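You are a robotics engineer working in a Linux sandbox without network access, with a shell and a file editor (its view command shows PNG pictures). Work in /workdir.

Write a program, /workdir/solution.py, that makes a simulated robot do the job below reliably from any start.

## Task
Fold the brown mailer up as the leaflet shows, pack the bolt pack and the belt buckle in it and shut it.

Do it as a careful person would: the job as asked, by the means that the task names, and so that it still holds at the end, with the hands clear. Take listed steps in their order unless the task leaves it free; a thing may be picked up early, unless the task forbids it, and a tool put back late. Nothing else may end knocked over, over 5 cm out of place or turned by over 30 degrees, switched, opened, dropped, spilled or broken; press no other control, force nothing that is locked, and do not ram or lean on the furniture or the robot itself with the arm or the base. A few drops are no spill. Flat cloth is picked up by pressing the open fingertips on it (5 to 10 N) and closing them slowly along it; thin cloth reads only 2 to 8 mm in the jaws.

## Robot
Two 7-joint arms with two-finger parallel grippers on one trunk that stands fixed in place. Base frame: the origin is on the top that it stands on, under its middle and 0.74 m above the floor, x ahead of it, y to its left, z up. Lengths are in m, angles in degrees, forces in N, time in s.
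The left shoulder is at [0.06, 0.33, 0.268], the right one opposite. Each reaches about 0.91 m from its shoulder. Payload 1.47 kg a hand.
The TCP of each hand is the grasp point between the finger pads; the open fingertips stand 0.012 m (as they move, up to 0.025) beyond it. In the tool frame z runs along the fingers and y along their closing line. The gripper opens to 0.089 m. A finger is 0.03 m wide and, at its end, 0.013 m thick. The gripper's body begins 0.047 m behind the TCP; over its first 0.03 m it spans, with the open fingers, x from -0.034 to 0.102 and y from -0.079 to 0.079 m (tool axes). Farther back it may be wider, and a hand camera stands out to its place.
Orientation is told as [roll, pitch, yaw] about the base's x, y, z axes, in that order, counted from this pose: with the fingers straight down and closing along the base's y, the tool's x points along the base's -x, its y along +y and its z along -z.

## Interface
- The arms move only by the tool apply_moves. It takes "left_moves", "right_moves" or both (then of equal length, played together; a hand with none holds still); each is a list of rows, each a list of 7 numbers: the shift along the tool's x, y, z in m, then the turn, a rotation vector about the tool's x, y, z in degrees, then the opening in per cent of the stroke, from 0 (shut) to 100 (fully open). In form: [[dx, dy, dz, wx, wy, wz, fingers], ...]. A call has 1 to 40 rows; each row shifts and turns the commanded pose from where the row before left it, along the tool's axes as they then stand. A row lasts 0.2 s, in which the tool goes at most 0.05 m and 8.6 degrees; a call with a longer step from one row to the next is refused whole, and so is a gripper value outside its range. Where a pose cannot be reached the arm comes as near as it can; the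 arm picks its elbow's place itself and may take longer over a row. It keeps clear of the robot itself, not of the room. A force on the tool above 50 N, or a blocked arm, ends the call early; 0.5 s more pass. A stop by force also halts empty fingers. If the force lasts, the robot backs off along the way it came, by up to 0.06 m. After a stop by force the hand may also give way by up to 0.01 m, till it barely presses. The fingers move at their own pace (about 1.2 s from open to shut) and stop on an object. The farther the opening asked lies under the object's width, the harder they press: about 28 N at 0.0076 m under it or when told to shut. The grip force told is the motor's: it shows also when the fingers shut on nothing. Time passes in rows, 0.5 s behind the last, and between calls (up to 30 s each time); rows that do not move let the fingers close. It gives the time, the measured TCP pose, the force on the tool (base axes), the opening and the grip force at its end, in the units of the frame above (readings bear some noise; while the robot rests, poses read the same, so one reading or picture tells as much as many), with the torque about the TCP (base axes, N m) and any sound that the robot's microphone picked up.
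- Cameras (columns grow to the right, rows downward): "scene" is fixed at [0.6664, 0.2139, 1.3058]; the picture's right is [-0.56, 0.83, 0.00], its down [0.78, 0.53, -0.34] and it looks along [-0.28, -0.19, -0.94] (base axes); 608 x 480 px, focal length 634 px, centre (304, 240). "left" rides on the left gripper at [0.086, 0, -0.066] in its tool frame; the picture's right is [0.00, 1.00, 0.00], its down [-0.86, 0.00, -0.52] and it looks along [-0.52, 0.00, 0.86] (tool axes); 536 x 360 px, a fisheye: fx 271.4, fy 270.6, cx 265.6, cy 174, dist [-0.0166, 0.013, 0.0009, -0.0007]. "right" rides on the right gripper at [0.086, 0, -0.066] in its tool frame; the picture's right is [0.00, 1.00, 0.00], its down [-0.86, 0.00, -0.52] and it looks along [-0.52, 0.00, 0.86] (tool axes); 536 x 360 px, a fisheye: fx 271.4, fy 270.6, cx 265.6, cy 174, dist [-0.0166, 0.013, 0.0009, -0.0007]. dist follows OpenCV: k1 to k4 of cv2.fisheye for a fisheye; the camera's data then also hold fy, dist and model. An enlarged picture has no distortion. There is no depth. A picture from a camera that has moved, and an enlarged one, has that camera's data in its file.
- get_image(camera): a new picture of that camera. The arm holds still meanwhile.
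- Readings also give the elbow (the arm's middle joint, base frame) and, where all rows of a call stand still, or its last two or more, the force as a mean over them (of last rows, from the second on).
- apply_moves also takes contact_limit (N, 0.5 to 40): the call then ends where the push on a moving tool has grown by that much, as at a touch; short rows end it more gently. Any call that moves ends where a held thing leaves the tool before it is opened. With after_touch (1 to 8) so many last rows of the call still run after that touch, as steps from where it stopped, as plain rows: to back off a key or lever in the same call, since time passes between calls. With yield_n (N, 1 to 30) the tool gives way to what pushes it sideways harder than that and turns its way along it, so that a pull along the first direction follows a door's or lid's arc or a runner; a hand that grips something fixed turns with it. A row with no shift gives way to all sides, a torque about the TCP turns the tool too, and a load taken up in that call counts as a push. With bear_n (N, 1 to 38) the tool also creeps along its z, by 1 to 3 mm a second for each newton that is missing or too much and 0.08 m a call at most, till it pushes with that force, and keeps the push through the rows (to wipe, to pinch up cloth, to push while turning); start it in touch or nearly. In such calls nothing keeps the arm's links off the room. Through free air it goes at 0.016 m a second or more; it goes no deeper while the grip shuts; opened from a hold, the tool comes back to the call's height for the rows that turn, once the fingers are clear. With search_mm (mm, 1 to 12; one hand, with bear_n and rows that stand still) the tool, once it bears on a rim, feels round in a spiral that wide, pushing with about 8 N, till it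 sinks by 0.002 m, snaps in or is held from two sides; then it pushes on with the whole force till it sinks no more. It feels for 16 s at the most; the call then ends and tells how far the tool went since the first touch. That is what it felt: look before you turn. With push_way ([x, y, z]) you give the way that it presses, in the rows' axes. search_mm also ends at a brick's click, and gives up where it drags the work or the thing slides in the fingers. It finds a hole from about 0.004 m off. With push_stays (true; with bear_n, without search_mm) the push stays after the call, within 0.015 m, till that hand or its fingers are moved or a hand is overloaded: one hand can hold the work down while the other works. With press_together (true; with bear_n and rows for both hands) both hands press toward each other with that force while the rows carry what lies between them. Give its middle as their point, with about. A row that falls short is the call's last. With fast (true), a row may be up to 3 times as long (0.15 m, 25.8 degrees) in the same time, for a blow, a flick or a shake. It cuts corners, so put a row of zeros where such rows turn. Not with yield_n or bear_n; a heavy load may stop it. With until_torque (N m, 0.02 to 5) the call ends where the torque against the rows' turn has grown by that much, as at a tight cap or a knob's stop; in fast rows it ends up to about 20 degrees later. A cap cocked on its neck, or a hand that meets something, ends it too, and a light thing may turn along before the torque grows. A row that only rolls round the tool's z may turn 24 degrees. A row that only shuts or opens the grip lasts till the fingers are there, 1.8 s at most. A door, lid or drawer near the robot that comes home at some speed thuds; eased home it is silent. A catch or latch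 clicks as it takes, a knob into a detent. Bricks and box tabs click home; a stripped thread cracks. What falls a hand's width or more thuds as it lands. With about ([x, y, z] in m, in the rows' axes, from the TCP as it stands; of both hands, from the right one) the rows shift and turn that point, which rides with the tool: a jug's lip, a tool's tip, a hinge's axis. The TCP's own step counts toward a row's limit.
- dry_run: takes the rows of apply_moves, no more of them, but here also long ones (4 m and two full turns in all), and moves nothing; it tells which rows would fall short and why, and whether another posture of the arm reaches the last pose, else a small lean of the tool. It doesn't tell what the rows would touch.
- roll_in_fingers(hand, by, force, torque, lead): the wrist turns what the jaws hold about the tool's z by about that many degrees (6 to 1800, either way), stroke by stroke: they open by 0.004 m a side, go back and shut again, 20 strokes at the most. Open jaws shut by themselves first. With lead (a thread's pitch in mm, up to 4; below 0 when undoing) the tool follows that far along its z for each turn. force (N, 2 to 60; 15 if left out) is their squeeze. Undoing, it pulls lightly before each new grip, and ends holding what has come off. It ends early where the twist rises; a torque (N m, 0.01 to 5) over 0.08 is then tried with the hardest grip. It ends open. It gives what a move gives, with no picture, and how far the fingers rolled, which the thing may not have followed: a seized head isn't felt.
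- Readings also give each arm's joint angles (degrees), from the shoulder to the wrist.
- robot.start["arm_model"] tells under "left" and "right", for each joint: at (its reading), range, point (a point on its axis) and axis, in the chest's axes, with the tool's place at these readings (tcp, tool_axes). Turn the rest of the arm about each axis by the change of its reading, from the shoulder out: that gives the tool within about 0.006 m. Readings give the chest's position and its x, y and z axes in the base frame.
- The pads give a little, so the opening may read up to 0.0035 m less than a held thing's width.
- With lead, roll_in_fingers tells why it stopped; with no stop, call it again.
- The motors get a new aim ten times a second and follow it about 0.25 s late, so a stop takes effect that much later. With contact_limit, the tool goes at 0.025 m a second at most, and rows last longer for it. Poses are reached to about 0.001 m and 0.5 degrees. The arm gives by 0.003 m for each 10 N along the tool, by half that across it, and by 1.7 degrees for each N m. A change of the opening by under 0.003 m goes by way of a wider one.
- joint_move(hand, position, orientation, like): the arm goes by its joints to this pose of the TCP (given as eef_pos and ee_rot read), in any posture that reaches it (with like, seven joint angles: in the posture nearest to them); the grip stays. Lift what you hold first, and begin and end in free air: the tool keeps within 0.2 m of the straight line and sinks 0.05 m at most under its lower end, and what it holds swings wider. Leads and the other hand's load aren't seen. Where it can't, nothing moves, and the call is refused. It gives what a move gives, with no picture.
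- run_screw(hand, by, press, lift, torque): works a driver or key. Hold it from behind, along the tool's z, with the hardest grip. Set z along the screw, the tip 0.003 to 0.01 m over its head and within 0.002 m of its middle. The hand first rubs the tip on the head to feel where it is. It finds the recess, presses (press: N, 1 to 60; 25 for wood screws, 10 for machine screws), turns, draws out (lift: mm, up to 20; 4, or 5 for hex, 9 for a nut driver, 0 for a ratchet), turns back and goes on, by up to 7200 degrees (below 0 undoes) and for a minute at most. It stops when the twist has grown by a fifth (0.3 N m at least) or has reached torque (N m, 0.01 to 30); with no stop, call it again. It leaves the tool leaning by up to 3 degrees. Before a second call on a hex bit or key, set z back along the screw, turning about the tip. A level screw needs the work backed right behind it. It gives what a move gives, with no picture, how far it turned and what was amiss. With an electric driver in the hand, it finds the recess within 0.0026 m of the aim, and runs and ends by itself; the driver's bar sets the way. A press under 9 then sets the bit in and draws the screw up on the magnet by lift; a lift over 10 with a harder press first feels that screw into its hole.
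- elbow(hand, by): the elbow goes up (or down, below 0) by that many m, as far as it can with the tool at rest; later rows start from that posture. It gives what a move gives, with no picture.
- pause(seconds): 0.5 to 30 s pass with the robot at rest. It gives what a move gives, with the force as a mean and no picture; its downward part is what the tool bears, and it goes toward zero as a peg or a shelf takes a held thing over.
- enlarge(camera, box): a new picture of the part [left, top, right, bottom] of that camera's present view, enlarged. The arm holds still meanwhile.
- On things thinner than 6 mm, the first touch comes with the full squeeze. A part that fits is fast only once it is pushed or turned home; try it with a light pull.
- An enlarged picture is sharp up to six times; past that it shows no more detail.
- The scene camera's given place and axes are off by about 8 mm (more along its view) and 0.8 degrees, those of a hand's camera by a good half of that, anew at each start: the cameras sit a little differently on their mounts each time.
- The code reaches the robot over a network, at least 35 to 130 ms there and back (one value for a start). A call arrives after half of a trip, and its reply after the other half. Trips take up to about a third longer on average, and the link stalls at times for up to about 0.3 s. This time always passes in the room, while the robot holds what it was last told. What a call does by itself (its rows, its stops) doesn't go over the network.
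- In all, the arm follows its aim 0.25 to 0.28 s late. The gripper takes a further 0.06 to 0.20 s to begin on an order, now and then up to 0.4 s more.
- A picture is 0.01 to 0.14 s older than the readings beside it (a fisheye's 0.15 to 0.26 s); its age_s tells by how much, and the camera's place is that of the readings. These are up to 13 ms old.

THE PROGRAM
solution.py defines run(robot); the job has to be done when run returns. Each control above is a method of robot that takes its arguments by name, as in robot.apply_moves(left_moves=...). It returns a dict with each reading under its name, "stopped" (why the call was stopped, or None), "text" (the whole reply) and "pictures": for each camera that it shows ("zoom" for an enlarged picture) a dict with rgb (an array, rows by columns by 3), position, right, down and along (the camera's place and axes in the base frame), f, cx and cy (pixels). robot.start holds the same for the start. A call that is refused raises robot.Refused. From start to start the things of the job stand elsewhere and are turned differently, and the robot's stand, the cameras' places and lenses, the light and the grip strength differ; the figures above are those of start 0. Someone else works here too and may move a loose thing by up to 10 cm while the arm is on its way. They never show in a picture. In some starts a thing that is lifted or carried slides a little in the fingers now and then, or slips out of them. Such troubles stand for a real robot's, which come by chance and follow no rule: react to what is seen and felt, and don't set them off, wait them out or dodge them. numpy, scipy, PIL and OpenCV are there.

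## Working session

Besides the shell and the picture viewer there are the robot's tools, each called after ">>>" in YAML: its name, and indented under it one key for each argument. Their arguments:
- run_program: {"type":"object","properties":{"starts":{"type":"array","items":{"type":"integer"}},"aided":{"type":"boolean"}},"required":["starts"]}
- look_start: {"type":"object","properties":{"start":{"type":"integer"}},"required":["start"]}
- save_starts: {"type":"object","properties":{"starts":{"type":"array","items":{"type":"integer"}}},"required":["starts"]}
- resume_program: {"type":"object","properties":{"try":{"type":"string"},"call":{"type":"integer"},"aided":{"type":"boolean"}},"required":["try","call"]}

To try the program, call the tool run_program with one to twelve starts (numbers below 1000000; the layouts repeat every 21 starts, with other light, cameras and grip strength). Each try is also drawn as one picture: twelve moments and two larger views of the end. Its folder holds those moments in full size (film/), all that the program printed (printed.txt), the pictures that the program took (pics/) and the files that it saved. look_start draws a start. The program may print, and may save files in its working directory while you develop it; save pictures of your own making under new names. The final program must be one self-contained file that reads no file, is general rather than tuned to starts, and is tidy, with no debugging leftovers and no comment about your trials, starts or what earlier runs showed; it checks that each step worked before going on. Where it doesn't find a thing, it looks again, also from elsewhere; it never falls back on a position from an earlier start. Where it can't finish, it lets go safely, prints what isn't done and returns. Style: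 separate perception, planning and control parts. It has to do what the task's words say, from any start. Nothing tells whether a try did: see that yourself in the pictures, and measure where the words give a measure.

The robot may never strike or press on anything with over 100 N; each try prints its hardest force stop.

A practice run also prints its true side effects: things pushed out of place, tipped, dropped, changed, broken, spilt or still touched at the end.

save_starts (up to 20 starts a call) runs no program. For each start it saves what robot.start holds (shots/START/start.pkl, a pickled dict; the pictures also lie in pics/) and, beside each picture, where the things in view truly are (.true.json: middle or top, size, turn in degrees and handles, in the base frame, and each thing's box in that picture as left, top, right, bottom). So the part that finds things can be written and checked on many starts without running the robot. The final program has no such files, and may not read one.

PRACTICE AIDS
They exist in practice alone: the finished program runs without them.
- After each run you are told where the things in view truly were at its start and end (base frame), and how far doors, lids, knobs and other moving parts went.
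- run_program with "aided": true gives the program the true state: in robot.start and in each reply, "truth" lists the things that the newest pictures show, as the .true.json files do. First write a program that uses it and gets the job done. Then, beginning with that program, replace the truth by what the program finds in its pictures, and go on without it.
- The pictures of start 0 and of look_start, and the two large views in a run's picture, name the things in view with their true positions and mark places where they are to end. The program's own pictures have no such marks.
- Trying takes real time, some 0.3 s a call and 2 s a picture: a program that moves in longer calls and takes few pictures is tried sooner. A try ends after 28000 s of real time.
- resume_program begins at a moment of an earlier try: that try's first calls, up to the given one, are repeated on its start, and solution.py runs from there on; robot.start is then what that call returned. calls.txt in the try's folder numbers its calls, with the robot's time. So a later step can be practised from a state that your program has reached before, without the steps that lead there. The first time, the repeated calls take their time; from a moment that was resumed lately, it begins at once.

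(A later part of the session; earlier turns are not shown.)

```bash
cd /workdir && cat src/a_base.py src/d_strokes.py
```

```text
"""Folds a roll-end mailer, packs a bolt pack and a belt buckle in it and shuts it."""
import re
from functools import partial
from itertools import islice
from operator import itemgetter

import cv2
import numpy as np
from scipy import ndimage
from scipy.spatial.distance import cdist
from scipy.spatial.transform import Rotation

OTHER = {'left': 'right', 'right': 'left'}
UP = np.array([0., 0., 1.])


class Trouble(Exception):
    """A step cannot be done, or did not work."""


class NoWay(Trouble):
    """Trouble that is known before anything has moved."""


# ====================================================================== geometry

def sin(deg):
    return np.sin(np.radians(deg))


def cos(deg):
    return np.cos(np.radians(deg))


def unit(v):
    v = np.asarray(v, float)
    return v / np.linalg.norm(v)


def turn(axis, deg):
    return Rotation.from_rotvec(unit(axis) * np.radians(deg)).as_matrix()


def wrap(deg):
    return (deg + 180) % 360 - 180


def bearing(azimuth, elevation):
    return np.array([cos(azimuth) * cos(elevation), sin(azimuth) * cos(elevation), sin(elevation)])


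class Frame:
    """A frame on the table top. With side = -1 its first axis is mirrored."""

    def __init__(self, x, y, yaw, side=1):
        self.x, self.y, self.yaw, self.side = x, y, yaw, side
        self.origin = np.array([x, y, 0.])
        self.axes = turn(UP, yaw) * [side, 1, 1]

    def mirrored(self, side):
        return Frame(self.x, self.y, self.yaw, side)

    def to_base(self, points):
        return np.asarray(points, float) @ self.axes.T + self.origin

    def from_base(self, points):
        return (np.asarray(points, float) - self.origin) @ self.axes

    def hand(self, tip, back, camera, width=0.):
        """The hand whose fingertips flank `tip`, with its wrist towards `back` and its camera towards `camera`."""
        z = -unit(self.axes @ back)
        y = unit(np.cross(z, self.axes @ camera))
        return Hand(self.to_base(tip) - z * finger_reach(width), np.stack([np.cross(y, z), y, z], 1), width)


STROKE = 0.089
FINGERS_DOWN = np.diag([-1., 1., -1.])


def finger_reach(width):
    """How far the fingertips stand beyond the TCP; the fingers swing on parallel links."""
    swing = (width / 2 - 0.009) / 0.055
    return 0.012 + 0.055 * (np.sqrt(1 - swing ** 2) - 0.7644)


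class Hand:
    """A pose of the TCP with an opening of the fingers."""

    def __init__(self, p, R, width):
        self.p, self.R, self.width = np.asarray(p, float), R, width

    def shifted(self, by):
        return Hand(self.p + by, self.R, self.width)

    def backed(self, by):
        return self.shifted(-by * self.R[:, 2])

    def opened(self, width):
        return Hand(self.p, self.R, width)

    def flipped(self):
        return Hand(self.p, self.R * [-1, -1, 1], self.width)


def roll_pitch_yaw(R):
    """The hand's axes as the robot is told them."""
    R = R @ FINGERS_DOWN
    yaw = np.degrees(np.arctan2(R[1, 0], R[0, 0]))
    R = turn(UP, -yaw) @ R
    return np.degrees([np.arctan2(-R[1, 2], R[1, 1]), np.arctan2(-R[2, 0], R[0, 0])]).tolist() + [float(yaw)]


def whole(stroke):
    return sum(stroke.values(), [])


def between(path, step, swing):
    """The path cut into pieces no longer than `step` and `swing`, without its first pose."""
    out = []
    for a, b in zip(path, path[1:]):
        spin = Rotation.from_matrix(a.R.T @ b.R).as_rotvec()
        n = max(1, int(np.ceil(max(np.linalg.norm(b.p - a.p) / step, np.degrees(np.linalg.norm(spin)) / swing) - 1e-6)))
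        out += [Hand(a.p + (b.p - a.p) * i / n, a.R @ Rotation.from_rotvec(spin * i / n).as_matrix(), b.width)
                for i in range(1, n + 1)]
    return out


# ====================================================================== the mailer
# Its frame: u along the front wall, v from the front wall to the lid, z up, from the middle of its floor.

U, V = np.array([1., 0., 0.]), np.array([0., 1., 0.])
CARD, HALF_DEPTH, WALL, LID, WING_HINGE = .003, .0565, .063, .1096, .0827
EAR = [(.09, .0595), (.138, .0595), (.142, .0635), (.142, .1012), (.1175, .115), (.09, .117)]
WING = [(.0827, .1225), (.0905, .124), (.103, .1305), (.117, .1425), (.1355, .168), (.1355, .2025), (.0827, .222)]
TUCK = [(.077, .229), (.077, .2645), (.0755, .272), (.071, .2786), (.0647, .283), (.057, .2845)]


def mirrored(outline, u=1, v=1):
    return [(u * a, v * b) for a, b in outline]


def both_halves(half, u=1, v=1):
    return half + mirrored(half, u, v)[::-1]


# Each panel: the panel that it hangs on, a point and the direction of that crease, and its outline in the flat blank.
PANELS = {'floor': (None, (0, 0), (1, 0), both_halves([(.0933, -.0565), (.0933, .0565)], u=-1)),
          'front': ('floor', (0, -.0565), (-1, 0), both_halves([(.09, -.0565), (.09, -.1192)], u=-1)),
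          'back': ('floor', (0, .0565), (1, 0), both_halves([(.09, .0565), (.09, .1194)], u=-1)),
          'lid': ('back', (0, .1194), (1, 0), both_halves([(.0827, .1194), (.0827, .229)], u=-1)),
          'tuck': ('lid', (0, .229), (1, 0), both_halves(TUCK, u=-1))}
for s in (1, -1):
    PANELS.update({
        ('front ear', s): ('front', (s * .09, 0), (0, -s), mirrored(EAR, s, -1)),
        ('back ear', s): ('back', (s * .09, 0), (0, -s), mirrored(EAR, s)),
        ('outer', s): ('floor', (s * .0933, 0), (0, -s), both_halves([(s * .0933, .0577), (s * .1562, .0577)], v=-1)),
        ('top', s): (('outer', s), (s * .1562, 0), (0, -s), both_halves([(s * .1562, .053), (s * .163, .053)], v=-1)),
        ('inner', s): (('top', s), (s * .163, 0), (0, -s), both_halves([(s * .163, .053), (s * .2245, .0505)], v=-1)),
        ('wing', s): ('lid', (s * WING_HINGE, 0), (0, -s), mirrored(WING, s))})


# ====================================================================== planning: the strokes
# A stroke is a dict of paths of the hand, in the order of their use. It is laid out in the mailer's frame for the
# side at +u; a mirrored frame gives the other side.

def slant(deg):
    """The direction in the v-z plane that rises by `deg` from +v."""
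    return np.array([0, cos(deg), sin(deg)])


def on_front_wall(u, angle, reach):
    return np.array([u, -HALF_DEPTH, CARD / 2]) + reach * slant(180 - angle)


def on_lid(u, wall, lid, reach):
    """A point of the lid; `wall` and `lid` are the rise of the back wall and of the lid."""
    return np.array([u, HALF_DEPTH, CARD / 2]) + WALL * slant(wall) + reach * slant(lid)


def slide(start, goal, by, bulge=(0, 0)):
    """The frames of a mailer that slides from start to goal and turns by `by` on the way."""
    return [Frame(start.x + (goal.x - start.x) * f + bulge[0] * sin(180 * f),
                  start.y + (goal.y - start.y) * f + bulge[1] * sin(180 * f), start.yaw + by * f)
            for f in np.linspace(0, 1, 15)[1:]]


def work_place(room, side, shift):
    """Where the mailer stands while this side is worked on: its flap then overhangs the table's edge."""
    if side > 0:
        return Frame(min(.29, room.front - .06), shift - .07, -60)
    return Frame(room.front - .092, shift - .085, 147)


def way_round(room, box, items):
    """The shift of the work places and the bulge of the slide to the first, such that the card keeps clear of the items."""
    outline = np.array([(*point, 0) for panel in PANELS.values() for a, b in zip(panel[3], panel[3][1:])
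                        for point in np.linspace(a, b, 5)])
    low = outline[(np.abs(outline[:, 1]) < .12) & (outline[:, 0] < 0)]

    def merit(shift, bulge):
        first = work_place(room, 1, shift)
        swept = [frame.to_base(outline) for frame in slide(box, first, -((box.yaw - first.yaw) % 360), bulge)[3:]]
        swept = np.concatenate(swept + [work_place(room, -1, shift).to_base(low)])
        gap = min(np.linalg.norm(swept - item.frame.origin, axis=1).min() - item.size[0] / 2 for item in items)
        return min(gap, .025) - .2 * shift - .02 * np.linalg.norm(np.subtract(bulge, (.06, -.02)))
    return max(((shift, (x, y)) for shift in (0, .02, .04, .06) for x in (.03, .06) for y in (-.05, -.02, .01)), key=lambda w: merit(*w))


def view_stroke(target, azimuth, elevation, distance, roll, width):
    """Sets the hand's camera off from the target by that bearing and distance, with the target clear of the fingers."""
    R = Frame(0, 0, 0).hand((0, 0, 0), bearing(azimuth, elevation + 17), bearing(azimuth, elevation - 73)).R
    R = turn(bearing(azimuth, elevation), roll) @ R
    return dict(view=[Hand(target + distance * bearing(azimuth, elevation) - R @ (.086, 0, -.066), R, width)])


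def pinch_place(room, box):
    """Where the flat blank has to lie for its front wall to be pinched."""
    return Frame(room.front - .066, np.clip(box.y, -.12, .05), np.clip(box.yaw, 35, 50))


def drag_stroke(room, box, goal, u):
    """Sets the open fingertips on the flat blank at u and draws it towards the goal, as far as they stay over the table.

    The blank turns with fingers on a side wall; with fingers on its floor it only slides."""
    by = wrap(goal.yaw - box.yaw) if u else 0
    beyond = max(0, Frame(goal.x, goal.y, box.yaw + by).to_base(u * U)[0] - room.front + .06)
    hands = [frame.hand((u, 0, .009), UP, U if u else V, STROKE)
             for frame in [box] + slide(box, Frame(goal.x - beyond, goal.y, 0), by)]
    return dict(approach=[hands[0].backed(.11), hands[0]], drag=hands)


def stroke_end(frame, path):
    """Where a thing ends that follows the hand along a level path."""
    spin = path[-1].R @ path[0].R.T
    x, y, _ = path[-1].p + spin @ (frame.origin - path[0].p)
    return Frame(x, y, frame.yaw + np.degrees(np.arctan2(spin[1, 0], spin[0, 0])))


def front_wall_stroke(box, skew, angle):
    """Pinches the front wall where it overhangs the table, and folds it from `angle` to well past upright."""
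    def pinch(angle, width=0.):
        along = slant(180 - angle)
        return box.hand(on_front_wall(.06, angle, .036), along * cos(skew) + U * sin(skew), U * cos(skew) - along * sin(skew), width)
    start = pinch(angle, .03)
    return dict(approach=[start.backed(.06).shifted(.1 * UP), start.backed(.06), start],
                fold=[pinch(a) for a in np.linspace(angle, 130, 14)],
                ease=[pinch(a) for a in range(120, 79, -10)],
                leave=[pinch(80, .03), pinch(80, .03).backed(.09)])


def holder(box, angle, width=0., u=-.046, reach=.028, lean=22):
    """The hand that holds the mailer by its front wall and leans away from the side that is worked on."""
    return box.hand(on_front_wall(u, angle, reach), slant(180 - angle) * cos(lean) - U * sin(lean), -U, width)


def carry_stroke(frames, angle, grip):
    """Grips the front wall, which stands at about `angle`, and slides the mailer through the frames."""
    start = holder(frames[0], 86, .05, **grip).shifted(frames[0].axes @ (0, -.04 * cos(angle), 0))
    end = holder(frames[-1], 86, .04, **grip)
    return dict(approach=[start.backed(.07), start],
                carry=[holder(frame, 90, **grip) for frame in frames],
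                leave=[holder(frames[-1], 86, **grip), end, end.backed(.08)])


def lid_stroke(box, start, **ways):
    """Pinches the lid's wing and leads the back wall and the lid from `start` through these pairs of their angles."""
    def pinch(angles, width=0.):
        return box.hand(on_lid(.108, *angles, .072), U, slant(angles[1]), width)
    first, last = pinch(start, .04), pinch(ways['ease'][-1], .04)
    return dict(approach=[first.backed(.05).shifted(.08 * UP), first.backed(.05), first],
                **{name: [pinch(angles) for angles in way] for name, way in ways.items()}, leave=[last, last.backed(.06)])


def back_wall_stroke(box, wall, lid):
    """Folds the back wall as far as it goes, by way of the lid."""
    return lid_stroke(box, (wall, lid), lift=np.linspace((wall, lid), (70, 70), 8),
                      fold=[(a, 75) for a in (80, 90, 100, 110, 120, 130, 140, 148, 154)],
                      ease=[(140, 73), (125, 68), (105, 62), (88, 55)])


def lid_tilt_stroke(box, wall, lid, upright):
    """Sets the back wall and the lid upright, or lays the lid back. The lid's crease springs back by about 28 degrees."""
    end, past = ((90, 88), (90, 118)) if upright else ((wall, wall - 38), (wall, wall - 66))
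    return lid_stroke(box, (wall, lid), fold=np.linspace((wall, lid), past, 9), ease=np.linspace(past, end, 4))


def ear_stroke(box, out):
    """Sweeps the front (out = -1) or back (out = 1) ear round with the shut fingers, far past square."""
    def paddle(angle):
        rise, roll, swing = 36, 0, 0
        if out > 0:
            rise, roll = np.interp(angle, (50, 110), (29, 36)), np.interp(angle, (40, 80), (30, 0))
            swing = np.interp(angle, (0, 50, 100), (0, -15, 0))
        along, outward = bearing(-out * angle, 0), bearing(out * (90 - angle), 0)
        aim = bearing(swing, rise), slant(90 - roll)
        R = Frame(0, 0, 0).hand((0, 0, 0), *aim).R
        clear = CARD / 2 + .015 * abs(outward @ R[:, 0]) + .008 * abs(outward @ R[:, 1])
        return box.hand(np.array([.09, out * HALF_DEPTH, .022 if out > 0 else .034]) + .038 * along + clear * outward, *aim)
    start = paddle(0).shifted(box.axes @ (0, out * .022, 0))
    return dict(approach=[start.shifted(box.axes @ (.07, 0, .05 * (out < 0))), start.shifted(box.axes @ (.05, 0, 0)), start],
                fold=[paddle(a) for a in (0, 20, 40, 60, 80, 100, 120, 135, 160 if out > 0 else 153)],
                leave=[paddle(120), paddle(90), paddle(90).shifted(box.axes @ (.075, 0, .01))])


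def astride(box, u, z, pitch=90, width=.034):
    """The hand astride the side wall, told by the tip of its inner finger."""
    middle = np.array([u, 0, z]) - width / 2 * bearing(0, pitch + 90)
    return box.hand(middle, bearing(0, pitch) - np.interp(pitch, (45, 65), (0, .2)) * V, -V, width)


def wall_grip(box, z, width):
    return astride(box, .09 - width / 2, z, 90, width)


def side_wall_stroke(box):
    """Scoops the side flap up, rolls it over the ears, and squeezes and draws its tabs into the floor's slots."""
    def scoop(angle, pitch, width=0., reach=.112):
        u, _, z = np.array([.0933, 0, CARD / 2]) + reach * bearing(0, angle) + .01 * bearing(0, angle - 90)
        return astride(box, u, z, pitch, width)

    def path(*points):
        return [astride(box, *p) for p in points]
    return dict(approach=path((.26, .08, 42, 0), (.25, -.025, 42, 0), (.207, -.025, 42, 0)),
                lift=[scoop(a, 42) for a in range(0, 61, 10)] + [scoop(75, 45, .034, .1), scoop(90, 55, .034, .082)],
                bend=path((.092, .079, 62), (.083, .073, 65, .028)),
                crease=path((.079, .066, 65, .022), (.081, .059, 65, .018)),
                roll=path((.079, .062, 65, .022), (.074, .059, 65, .026), (.069, .054, 68, .03), (.064, .045, 76),
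                          (.063, .032, 85), (.064, .022)),
                squeeze=path((.072, .022, 90, .025), (.078, .024, 90, .019)) + [wall_grip(box, .029, .009), wall_grip(box, .033, .002)],
                draw=[wall_grip(box, .018, .002)],
                release=[wall_grip(box, .022, .002), wall_grip(box, .022, .03), wall_grip(box, .085, .03)],
                press=path((.084, .085, 90, 0), (.084, .07, 90, 0), (.084, .055, 90, 0)),
                leave=path((.084, .1, 90, 0)))


def turn_stroke(box, frames):
    """Carries the mailer by its finished side wall."""
    def grip(frame, z=.04, width=0.):
        return frame.mirrored(box.side).hand((.09, -.01, z), UP, -V, width)
    return dict(approach=[grip(box, .12, .03), grip(box, width=.03)],
                carry=[grip(box)] + [grip(f, .044) for f in frames] + [grip(frames[-1])],
                leave=[grip(frames[-1], width=.03), grip(frames[-1], .13, .03)])


def tuck_stroke(box, wall, lid):
    """Pinches the tuck flap's end and folds it a little past square; it has to stay springy to hold the lid."""
    def pinch(angle, width=0.):
        along = slant(lid + angle)
        return box.hand(on_lid(.057, wall, lid, LID) + .027 * along, U + .2 * along, along, width)
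    return dict(approach=[pinch(0, .08).backed(.1), pinch(0, .08)],
                fold=[pinch(a) for a in range(0, 111, 10)],
                ease=[pinch(a) for a in (95, 80, 65)],
                leave=[pinch(65, .03), pinch(65, .03).backed(.1)])


def on_wing(wall, lid, angle, reach):
    """A point of the wing, and the direction in which the wing stands from its hinge."""
    across = U * cos(angle) + slant(lid + 90) * sin(angle)
    return on_lid(WING_HINGE, wall, lid, .066) + reach * across, across


def wing_bend_stroke(box, wall, lid):
    """Pinches the wing and bends it up."""
    def pinch(angle, width=0.):
        return box.hand(*on_wing(wall, lid, angle, .028), slant(lid), width)
    return dict(approach=[pinch(0, .06).backed(.08), pinch(0, .06)],
                fold=[pinch(a) for a in range(0, 81, 10)],
                ease=[pinch(60), pinch(45)],
                leave=[pinch(45, .03), pinch(45, .03).backed(.06)])


def wing_squeeze_stroke(box, wall, lid, lower):
    """Sweeps the wing over with one finger and squeezes it against the lid, so that it stays folded.

    With `lower`, the same grip then tips the lid forwards."""
    def sweep(angle):
        tip = on_wing(wall, lid, angle, .04)[0] + .003 * on_wing(wall, lid, angle - 90, 0)[1]
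        return box.hand(tip - .03 * slant(lid + 90), U, slant(lid), .052)

    def squeeze(rise, width=0.):
        tip = on_lid(.05, wall, rise, .066) + (.003 + .1 * width) * slant(rise + 90)
        return box.hand(tip, U + .3 * lower * slant(rise), slant(rise), width)
    rest = 125 if lower else lid
    return dict(approach=[sweep(15).backed(.05), sweep(15)],
                sweep=[sweep(a) for a in range(30, 141, 10)],
                squeeze=[squeeze(lid, .052), squeeze(lid)],
                lower=[squeeze(a) for a in np.linspace(lid, 148, 11) if lower],
                leave=[squeeze(136)] * lower + [squeeze(rest), squeeze(rest, .04), squeeze(rest, .04).backed(.1)])


def item_grip(item, frame, level, lean, way):
    """The shut hand on an item at that frame and level. The wrist leans along its length; the camera is at the end `way`."""
    height = level + .35 * item.size[2] + .012 * abs(sin(lean))
    tip = item.grip - .006 * sin(lean), 0, height
    return frame.hand(tip, bearing(0, 90 - lean), way * bearing(0, -lean), item.size[1]).opened(0.)


def pick_stroke(item, lean, way):
    grip = item_grip(item, item.frame, item.level, lean, way)
    round_it = grip.opened(.056 if item.level else .074)
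    return dict(approach=[round_it.backed(.1), round_it.backed(.035)], down=[round_it], lift=[grip.shifted(.02 * UP)])


def place_strokes(item, lean, way, box, goal, packed):
    """Ways to carry the picked item to the goal, turning either way round, and to set it down there.

    One that is packed comes in past the lid's wings, and is eased against the back wall to leave room for the tuck flap."""
    level, height = (CARD, .085) if packed else (0., .085 if item.level or item.frame.y * goal.y < 0 else .04)
    u = np.clip(box.from_base(item.frame.origin)[0], -.19, .19)
    gates = [Frame(*box.to_base((u, v, 0))[:2], goal.yaw) for v in (-.005, -.05)] if packed else [goal]
    down = item_grip(item, goal, level + .002, lean, way)
    rest = down.shifted(box.axes @ (0, .009 * packed, 0))
    free = rest.opened(item.size[1] + .007)
    by = wrap(goal.yaw - item.frame.yaw)
    return [dict(carry=[item_grip(item, frame, height, lean, way) for frame in [item.frame] + slide(item.frame, gate, spin) + [goal]],
                 lower=[down], settle=[rest], leave=[free, free.shifted(.09 * UP)])
            for gate in gates for spin in (by, by - 360 * np.sign(by)) if abs(spin) < 290]


def free_spots(room, box, item, others):
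    """Places on the table from where the item is easily packed, whichever way it lies."""
    front = min(.29, room.front - .065)
    spots = [(front, box.y + .27), (.21, box.y + .24), (front, box.y + .33), (front, box.y - .23), (front, box.y - .29)]
    return [spot for spot in spots if np.linalg.norm(spot - item.values[:2]) > .03
            and all(np.linalg.norm(spot - other.values[:2]) > .12 for other in others)]


def backstop_stroke(box):
    """Sets the open fingertips behind the back wall."""
    stop = box.hand((-.02, HALF_DEPTH + .006, .03), slant(18), -UP, .07)
    return dict(approach=[stop.backed(.06), stop], leave=[stop.backed(.08)])


def shut_stroke(box):
    """Straddles the ridge of lid and tuck flap, leads the flap in behind the front wall and presses the lid down."""
    def spanning(lid, clear, front, width):
        rear = on_lid(0, 89, lid, .05) + (CARD / 2 + clear) * slant(lid - 90)
        across = unit(front - rear)
        return box.hand((front - width / 2 * across) if front[2] > .07 else (rear + width / 2 * across), np.cross(across, U), U, width)

    def straddle(lid, tuck, clear, width):
        on_flap = on_lid(0, 89, lid, LID) + .036 * slant(lid + tuck) + CARD / 2 * slant(lid + tuck - 90)
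        return spanning(lid, clear, on_flap, width)

    def press(lid):
        return spanning(lid, 0, np.array([0, -.06, .07]), .066)
    start = straddle(116, 52, .02, .085)
    return dict(approach=[start.backed(.06), start],
                lead=[straddle(*a) for a in ((125, 62, .02, .085), (133, 76, .014, .085), (139, 92, .008, .078),
                                             (144, 104, .004, .07), (149, 112, 0, .062), (154, 110, 0, .062), (158, 107, 0, .062))],
                press=[press(164), press(173), press(179)],
                leave=[press(179).backed(.08)])
```

```bash
cd /workdir && cat src/e_control.py dev/hook.py dev/res.py dev/e0.py dev/e1.py dev/dbg.py dev/mk.sh; ls runs | tail -12
```

```text
# ====================================================================== control

class Arms:
    """Moves the arms and keeps the newest readings."""

    def __init__(self, robot, room):
        self.robot, self.room, self.reply = robot, room, robot.start
        self.aim = {}
        for arm in OTHER:
            self.aim[arm] = self.measured(arm)
        self.clicks = 0

    def note(self, reply):
        self.reply = reply
        self.clicks += sum(line.count('click') for line in reply['text'].splitlines() if 'heard' in line)

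    def measured(self, arm):
        R = Rotation.from_euler('xyz', self.reply[arm + '_ee_rot'], degrees=True).as_matrix() @ FINGERS_DOWN
        width = self.aim[arm].width if arm in self.aim else self.opening(arm)
        return Hand(self.reply[arm + '_eef_pos'], R, width)

    def joints(self, arm):
        return np.array(self.reply[arm + '_joint angles'], float)

    def opening(self, arm):
        return float(np.clip(self.reply[arm + '_gripper_width'], 0, STROKE))

    def force(self, arm):
        return np.array(self.reply[arm + '_ft_force'], float)

    def move(self, arm, path, step=.012, swing=5, carrying=False, **options):
        """Takes the hand along the path. Tells whether a touch, where one was asked for, ended the move.

        Card may slide out of the fingers, unless the hand is carrying."""
        hands = between([self.aim[arm]] + list(path), step, swing)
        while hands:
            rows, batch, hands = [], hands[:40], hands[40:]
            for hand in batch:
                last, self.aim[arm] = self.aim[arm], hand
                spin = np.degrees(Rotation.from_matrix(last.R.T @ hand.R).as_rotvec())
                rows.append([float(x) for x in (*last.R.T @ (hand.p - last.p), *spin, min(100, 100 * hand.width / STROKE))])
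            self.note(self.robot.apply_moves(**{arm + '_moves': rows}, **options))
            stopped = self.reply['stopped'] or ''
            short = np.linalg.norm(self.measured(arm).p - self.aim[arm].p) > .018
            if stopped or short:
                self.aim[arm] = self.measured(arm)
            if 'changed by as much' in stopped:
                return True
            if 'left the tool' in stopped and not carrying:
                row = re.search(r'row (\d+)', stopped)
                hands = between([self.aim[arm]] + batch[int(row[1]) - 1 if row else -1:] + hands, step, swing)
            elif stopped or short:
                raise Trouble(f'the {arm} arm did not get through: {stopped or "it fell short"}')
        return False

    def reach(self, arm, path, limit=5.):
        """Takes the hand along a path that should be free, and stops if it meets something."""
        if self.move(arm, path, step=.005, contact_limit=limit):
            raise Trouble(f'the {arm} hand has met something in its way')

    def grip(self, arm, width):
        if abs(width - self.aim[arm].width) > .001:
            self.move(arm, [self.aim[arm].opened(width)])

    def prepare(self, arm, *strokes, either_way=False, at=AT_WORK, margin=.004, aside=-np.inf, clear_of=None):
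        """Brings the hand to the start of one of the strokes, in a posture that suits all of it, and gives that stroke.

        With either_way, the hand may also be turned by half a turn about the fingers. The whole arm starts at least
        `aside` out on its own side, and clear of the other arm as it stands or, with clear_of, as it is going to."""
        if self.in_work(arm):
            self.withdraw(arm)
        if either_way:
            strokes += tuple({name: [hand.flipped() for hand in path] for name, path in s.items()} for s in strokes)
        paths, other = [whole(stroke) for stroke in strokes], self.joints(OTHER[arm])
        found = best_postures(self.room, arm, paths, self.joints(arm), other if clear_of is None else clear_of, at)
        ways = [(index, first) for score, index, first in found
                if score > margin and (-handedness(arm) * spheres(arm, first)[0, :, 1] - RADIUS).min() > aside]
        for index, first in ways[:6]:
            way = route(self.room, arm, self.joints(arm), first, other)
            if way:
                try:
                    for posture in way[:-1]:
                        self.swing(arm, posture)
                    self.swing(arm, first, paths[index][0])
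                except self.robot.Refused:
                    continue
                self.grip(arm, paths[index][0].width)
                return strokes[index]
        raise NoWay(f'the {arm} arm finds no way to its work')

    def prepare_past(self, arm, strokes, at, margin):
        """Like prepare, but the other arm first goes to where it leaves the most room."""
        found = best_postures(self.room, arm, [whole(stroke) for stroke in strokes], self.joints(arm), None, at)
        if not found or found[0][0] < margin:
            raise NoWay(f'the {arm} arm does not reach its work')
        self.park(OTHER[arm], found[0][2])
        return self.prepare(arm, *strokes, at=at, margin=margin)

    def park(self, arm, clear_of=None):
        """Takes the arm out of the other's way."""
        places = [Frame(0, 0, 0).hand((.45, -handedness(arm) * y, .25), UP, U, self.aim[arm].width) for y in (.36, .28)]
        if clear_of is not None or min(np.linalg.norm(place.p - self.aim[arm].p) for place in places) > .02:
            self.prepare(arm, *(dict(park=[place]) for place in places), either_way=True, at=IN_AIR, aside=.13, clear_of=clear_of)

    def swing(self, arm, posture, hand=None):
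        """Goes to the posture by the joints, with the hand just at `hand` if that is given. A stopped arm goes back."""
        def go(posture, hand=None):
            (p,), (R,) = tool_pose(arm, posture) if hand is None else ([hand.p], [hand.R])
            self.note(self.robot.joint_move(hand=arm, position=p.tolist(), orientation=roll_pitch_yaw(R), like=posture.tolist()))
            self.aim[arm] = self.measured(arm) if self.reply['stopped'] else Hand(p, R, self.aim[arm].width)
            return self.reply['stopped']
        before = self.joints(arm)
        stopped = go(posture, hand)
        if stopped:
            go(before)
            raise Trouble(f'the {arm} arm was stopped on its way: {stopped}')

    def wait(self, seconds):
        self.note(self.robot.pause(seconds=seconds))

    def feel(self, arm, what, low, high):
        """Checks by the opening that the shut fingers hold what they should."""
        if self.opening(arm) > high:
            self.wait(1)
        if not low < self.opening(arm) < high:
            raise Trouble(f'the {arm} hand has not got {what}')

    def in_work(self, arm):
        return self.room.depth_in_work(self.aim[arm].p) > .008

    def withdraw(self, arm):
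        """Opens the fingers and draws the hand out of the work, backwards or else upwards."""
        self.grip(arm, min(STROKE, max(self.opening(arm) + .012, .035)))
        back = -self.aim[arm].R[:, 2]
        for way in (back, UP, unit(UP + U), unit(back + UP)):
            try:
                self.move(arm, [self.aim[arm].shifted(.08 * way)], step=.008)
            except (Trouble, self.robot.Refused) as trouble:
                print(trouble)
            if not self.in_work(arm):
                return
        raise Trouble(f'the {arm} hand does not come free')


class Eyes:
    """Takes the hands' cameras to where they see things."""

    def __init__(self, arms):
        self.arms, self.mounts = arms, {arm: np.zeros(6) for arm in OTHER}

    def picture(self, arm):
        self.arms.wait(.5)
        data = self.arms.robot.get_image(camera=arm)['pictures'][arm]
        return Picture(data, self.mounts[arm], robot_spheres(self.arms.reply))

    def pictures(self, arm, target, bearings, distance, rolls=(0, 180, 90, -90)):
        """Pictures of the target, from each of the bearings that the arm can reach."""
        for azimuth, elevation in bearings:
            views = [view_stroke(np.array(target), azimuth, elevation, distance, roll, self.arms.aim[arm].width) for roll in rolls]
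            try:
                self.arms.prepare(arm, *views, at=IN_AIR, margin=.015)
                yield self.picture(arm)
            except NoWay:
                continue

    def calibrate(self, arm, mailer):
        """Finds the flat blank, and from several views of it how the camera truly sits on the hand. Gives the pictures."""
        views = ((-.11, (0, -30)), (0, (-100, -140, -70)), (.11, (0, -30)), (0, (100, 50)))
        for elevations in ((73, 60), (56, 66)):
            pictures = []
            for y, azimuths in views:
                bearings = [(handedness(arm) * a, e) for e in elevations for a in azimuths]
                pictures += islice(self.pictures(arm, (.22, handedness(arm) * y, 0), bearings, .38, rolls=(0,)), 1)
            self.mounts[arm][:] = 0
            if len(pictures) > 1:
                search(mailer, pictures, np.arange(.06, .38, .016), np.arange(-.26, .27, .016), range(0, 360, 9))
                if fit(mailer, pictures, mount=self.mounts[arm]) > .6:
                    return pictures
        raise Trouble('the flat blank is not found')

    def find_mailer(self, mailer, azimuth, folds):
        target = mailer.frame.to_base((0, .03, .02))
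        bearings = [(azimuth + a, e) for a, e in ((0, 62), (30, 66), (-30, 66), (0, 48), (70, 70), (-70, 70))]
        if not any(locate_mailer(mailer, picture, folds) for picture in self.pictures('right', target, bearings, .36)):
            raise Trouble('the mailer is not found')

    def find_item(self, item, box, middles):
        """Looks for the item round each of these places, with the arm of that side."""
        for middle in middles:
            arm = 'left' if middle[1] > box.y + .05 else 'right'
            away = np.degrees(np.arctan2(middle[1] - SHOULDER[arm][1], middle[0] - SHOULDER[arm][0]))
            bearings = [(away + a, e) for a, e in ((0, 73), (60, 73), (-60, 73), (0, 55), (90, 55), (-90, 55))]
            self.arms.park(OTHER[arm])
            for picture in islice(self.pictures(arm, (*middle[:2], 0), bearings, .32), 2):
                if locate_item(item, picture, middle, .16, box):
                    return
        raise Trouble(f'the {item.name} is not found')
import pickle, sys
NP = [0]; JOB = []
def true_pose(r):
    """Pose of the mailer from all pivots that ride with the floor."""
    m = truth(r, 'brown mailer')
    return np.array([*m['centre'][:2], m['yaw']]) if m else None
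def _picture(self, arm):
    self.arms.wait(.5)
    reply = self.arms.robot.get_image(camera=arm); data = reply['pictures'][arm]; NP[0] += 1
    job = JOB[0]; self.last = reply
    pickle.dump(dict(arm=arm, data=data, reading={k: v for k, v in self.arms.reply.items() if k not in ('pictures', 'truth')}, truth=reply.get('truth', []),
                     mount=self.mounts[arm].copy(), mailer=job.mailer.values.copy(), items=[(i.values.copy(), i.level) for i in job.items],
                     who=[sys._getframe(k).f_code.co_name for k in range(1, 6)]), open('p%02d.pkl' % NP[0], 'wb'))
    return Picture(data, self.mounts[arm], robot_spheres(self.arms.reply))
Eyes.picture = _picture
_init = Job.__init__
def _job(self, robot): _init(self, robot); JOB.append(self)
Job.__init__ = _job
def _wrap(cls, name, after):
    f = getattr(cls, name)
    def g(self, *a, **k):
        try: out = f(self, *a, **k)
        except BaseException as e:
            after(self, a, k, e); raise
        after(self, a, k, out); return out
    setattr(cls, name, g)
def _caller(n=3):
    f = sys._getframe(n); names = []
    while f and len(names) < 2:
        if f.f_code.co_name not in ('g', 'right', 'grip', '<genexpr>'): names.append(f.f_code.co_name)
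        f = f.f_back
    return '<'.join(names)
NC = [0]; LAST = ['']
def _note(self, a, k, out):
    r = self.reply; NC[0] += 1
    if r['stopped']: trace('   STOP', r['stopped'][:160])
    for l in r['text'].splitlines():
        if 'heard' in l: trace('   ', l[:100])
_wrap(Arms, 'note', _note)
def _changes(r):
    now = dict(w.split('=') for w in state(r).split() if '=' in w); old = LAST[0] or {}
    if not now: return ''
    LAST[0] = {**old, **now}; m = truth(r, 'brown mailer')
    things = ''
    for n in ('bolt pack', 'belt buckle'):
        t = truth(r, n)
        if t and LAST[0].get(n) != t['centre']: LAST[0][n] = t['centre']; things += f"{n[5:]}{t['centre']}y{t['yaw']:.0f}t{t['tilt']} "
    return things + (f"M{m['centre'][0]:.3f},{m['centre'][1]:.3f},{m['yaw']:.0f}" + (f" tilt{m['tilt']}" if m['tilt'] else '') if m else '') + ' ' + ' '.join(f'{k}={v}' for k, v in now.items() if abs(float(v) - float(old.get(k, 0))) > 1)
def _move(self, a, k, out):
    arm = a[0]; r = self.reply
    trace('  t%.0f %s %s %s F%s w%.4f %s %s' % (r['t'], arm[0], _caller(), sys._getframe(2).f_locals.get('name', '') if sys._getframe(2).f_code.co_name == 'right' else '', np.round(self.force(arm)).astype(int), self.opening(arm), _changes(r), out if out else ''))
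_wrap(Arms, 'move', _move)
def _prepare(self, a, k, out):
    trace('  t%.0f %s prepare %s' % (self.reply['t'], a[0][0], _caller()), out if isinstance(out, BaseException) else np.round(self.joints(a[0])).astype(int))
_wrap(Arms, 'prepare', _prepare)
KEY = lambda k: SHORT({'front': 'front wall', 'back': 'back wall', 'tuck': 'tuck flap'}.get(k, k)) if isinstance(k, str) else ('r' if k[1] > 0 else 'l') + SHORT({'outer': 'outer wall', 'top': 'wall top', 'inner': 'inner wall', 'wing': 'lid wing'}.get(k[0], k[0]))
def _found(self, a, k, out):
    M = a[0] if isinstance(a[0], Mailer) else a[1]; r = self.last; T = true_pose(r); tr = {SHORT(t['name']): t['now'] for t in r.get('truth', []) if 'now' in t and 'mailer' in t['name']}
    trace(' SEEN p%02d' % NP[0], M.values[:3].round(4), 'err', None if T is None else np.r_[(M.values[:2] - T[:2]) * 1000, wrap(M.values[2] - T[2])].round(1),
          ' '.join('%s=%.0f/%s' % (KEY(k), M[k], '%.0f' % tr[KEY(k)] if KEY(k) in tr else '?') for k in PANELS if k != 'floor' and (M[k] or abs(tr.get(KEY(k), 0)) > 2)), out if isinstance(out, BaseException) else '')
_wrap(Eyes, 'find_mailer', _found); _wrap(Eyes, 'calibrate', _found)
def _item(self, a, k, out):
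    it = a[0]; t = truth(self.last, it.name)
    trace(' SEEN p%02d' % NP[0], it.name, it.values.round(4), it.level, 'err', t and np.r_[(it.values[:2] - t['centre'][:2]) * 1000, wrap(it.values[2] - t['yaw'])].round(1), out or '')
_wrap(Eyes, 'find_item', _item)
_fit = fit
def fit(body, pictures, folds=(), mount=None):
    q = _fit(body, pictures, folds, mount); trace('   fit p%02d %s %.2f' % (NP[0], body.name, q), '' if mount is None else (mount * 1000).round(1)); return q
_steps = Job.steps; STOP = [99]; FIRST = [0]
def steps(self):
    def logged(i, name, step):
        def f(*a):
            trace('STEP %d %s t%.0f' % (i, name, self.arms.reply['t']), 'room %.3f %.3f' % (self.room.front, self.room.end) if i == 1 else '')
            pickle.dump(dict(t=self.arms.reply['t'], fixed=[self.mailer.keys.index(k) for k in self.mailer.fixed], mailer=self.mailer.values, items=[(it.values, it.level) for it in self.items], room=(self.room.front, self.room.end), mounts=self.eyes.mounts,
                             shift=self.shift, bulge=self.bulge, side=self.side, aim={h: (a.p, a.R, a.width) for h, a in self.arms.aim.items()},
                             hold=self.hold and (self.hold.args[0].__dict__, self.hold.keywords)), open('s%02d_%d.pkl' % (i, self.arms.reply['t']), 'wb'))
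            try: step(*a)
            except BaseException as e: trace('TROUBLE', repr(e)); raise
        return f
    return [(name, folds, logged(i, name, step), *a) for i, (name, folds, step, *a) in enumerate(_steps(self))][FIRST[0]:STOP[0]]
Job.steps = steps
def _restore(self, robot):
    _job(self, robot)
    t = robot.start.get('t', 0)
    if t < 1: return
    s = min(STATES, key=lambda s: abs(s['t'] - t) + 50 * np.linalg.norm(np.subtract(s['aim']['right'][0], robot.start['right_eef_pos'])))
    trace('RESUMED at', t, 'state', s['t'], s['step'])
    self.mailer.values[:] = s['mailer']; self.mailer.fixed = {self.mailer.keys[i] for i in s['fixed']} if 'fixed' in s else {k for k in PANELS if self.mailer[k] == 90 and k != 'front'}
    for it, (v, l) in zip(self.items, s['items']): it.values[:] = v; it.level = l
    self.arms.room = Room(*s['room'])
    for h in OTHER:
        self.eyes.mounts[h][:] = s['mounts'][h]; p, R, w = s['aim'][h]; self.arms.aim[h] = Hand(p, np.array(R), w)
    self.shift, self.bulge, self.side = s['shift'], s['bulge'], s['side']
    if s['hold']:
        f, kw = s['hold']; self.hold = partial(holder, Frame(f['x'], f['y'], f['yaw'], f['side']), **kw)
    self.mind(); FIRST[0] = s['step']; self.eyes.last = robot.start
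Job.__init__ = _restore
"""res.py TRY:step[:k] ...  -> dev/states.py with the job states at these steps; prints the calls to resume from."""
import sys, glob, pickle, re, json, os
import numpy as np
def plain(x):
    if isinstance(x, np.ndarray): return x.tolist()
    if isinstance(x, dict): return {k: plain(v) for k, v in x.items()}
    if isinstance(x, (list, tuple)): return [plain(v) for v in x]
    if isinstance(x, np.generic): return x.item()
    return x
path = '/workdir/dev/states.json'
S = json.load(open(path)) if os.path.exists(path) else {}
for a in sys.argv[1:]:
    t, step, *k = a.split(':')
    files = sorted(glob.glob(f'/workdir/runs/{t}/s{int(step):02d}_*.pkl'), key=lambda f: int(f.split('_')[-1][:-4]))
    s = plain(pickle.load(open(files[int(k[0]) if k else 0], 'rb'))); s['step'] = int(step)
    calls = [l.split() for l in open(f'/workdir/runs/{t}/calls.txt') if l[0].isdigit()]
    n = [int(c[0]) for c in calls if float(c[1]) <= s['t'] + .06][-1]
    print(t, 'step', step, 't', s['t'], 'call', n)
    S.pop(a, None); S[a] = s
S = dict(list(S.items())[-14:])
json.dump(S, open(path, 'w'))
open('/workdir/dev/states.py', 'w').write('STATES = ' + repr(list(S.values())) + '\n')

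STOP[0] = 8


LOG = open('log.txt', 'w')
np.set_printoptions(precision=4, suppress=True, linewidth=200)
def trace(*a):
    print(*a, file=LOG, flush=True)
def truth(r, name):
    for t in r.get('truth', []):
        if t['name'] == name: return t
SHORT = lambda n: ''.join(w[0] for w in n.replace('brown mailer ', '').split())
def state(r):
    m = truth(r, 'brown mailer')
    return 't%.0f ' % r.get('t', 0) + (f"M{m['centre']} y{m['yaw']:.0f} t{m['tilt']} " if m else '') + ' '.join(f"{SHORT(t['name'])}={t['now']:.0f}" for t in sorted(r.get('truth', []), key=lambda t: t['name']) if 'now' in t and abs(t['now']) > 0.9 and 'mailer' in t['name'])
def true_frame(r):
    m = truth(r, 'brown mailer'); return Frame(*m['centre'][:2], m['yaw'])
CAM = {}
def zoom(robot, X, rad):
    if not CAM: CAM.update(robot.start['pictures']['scene'] if 'scene' in robot.start.get('pictures', {}) else robot.get_image(camera='scene')['pictures']['scene'])
    p = CAM; d = np.array(X) - p['position']; z = d @ p['along']
    c = np.array([p['cx'] + p['f'] * (d @ p['right']) / z, p['cy'] + p['f'] * (d @ p['down']) / z]); h = min(239, rad * p['f'] / np.linalg.norm(d)); w = h * 608 / 480
    c = np.clip(c, [w, h], [608 - w, 480 - h])
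    return robot.enlarge(camera='scene', box=[int(c[0] - w), int(c[1] - h), int(c[0] + w), int(c[1] + h)])
Room.gap = lambda *a, **k: Room.gaps(*a, **k).min(0)
#!/bin/bash
cd /workdir; cat src/[a-f]_*.py dev/dbg.py dev/states.py dev/hook.py dev/$1.py > solution.py
044_start9
045_start3
046_start0
047_start3
048_start0
048_start1
048_start12
048_start14
048_start17
048_start3
048_start5
048_start9
```

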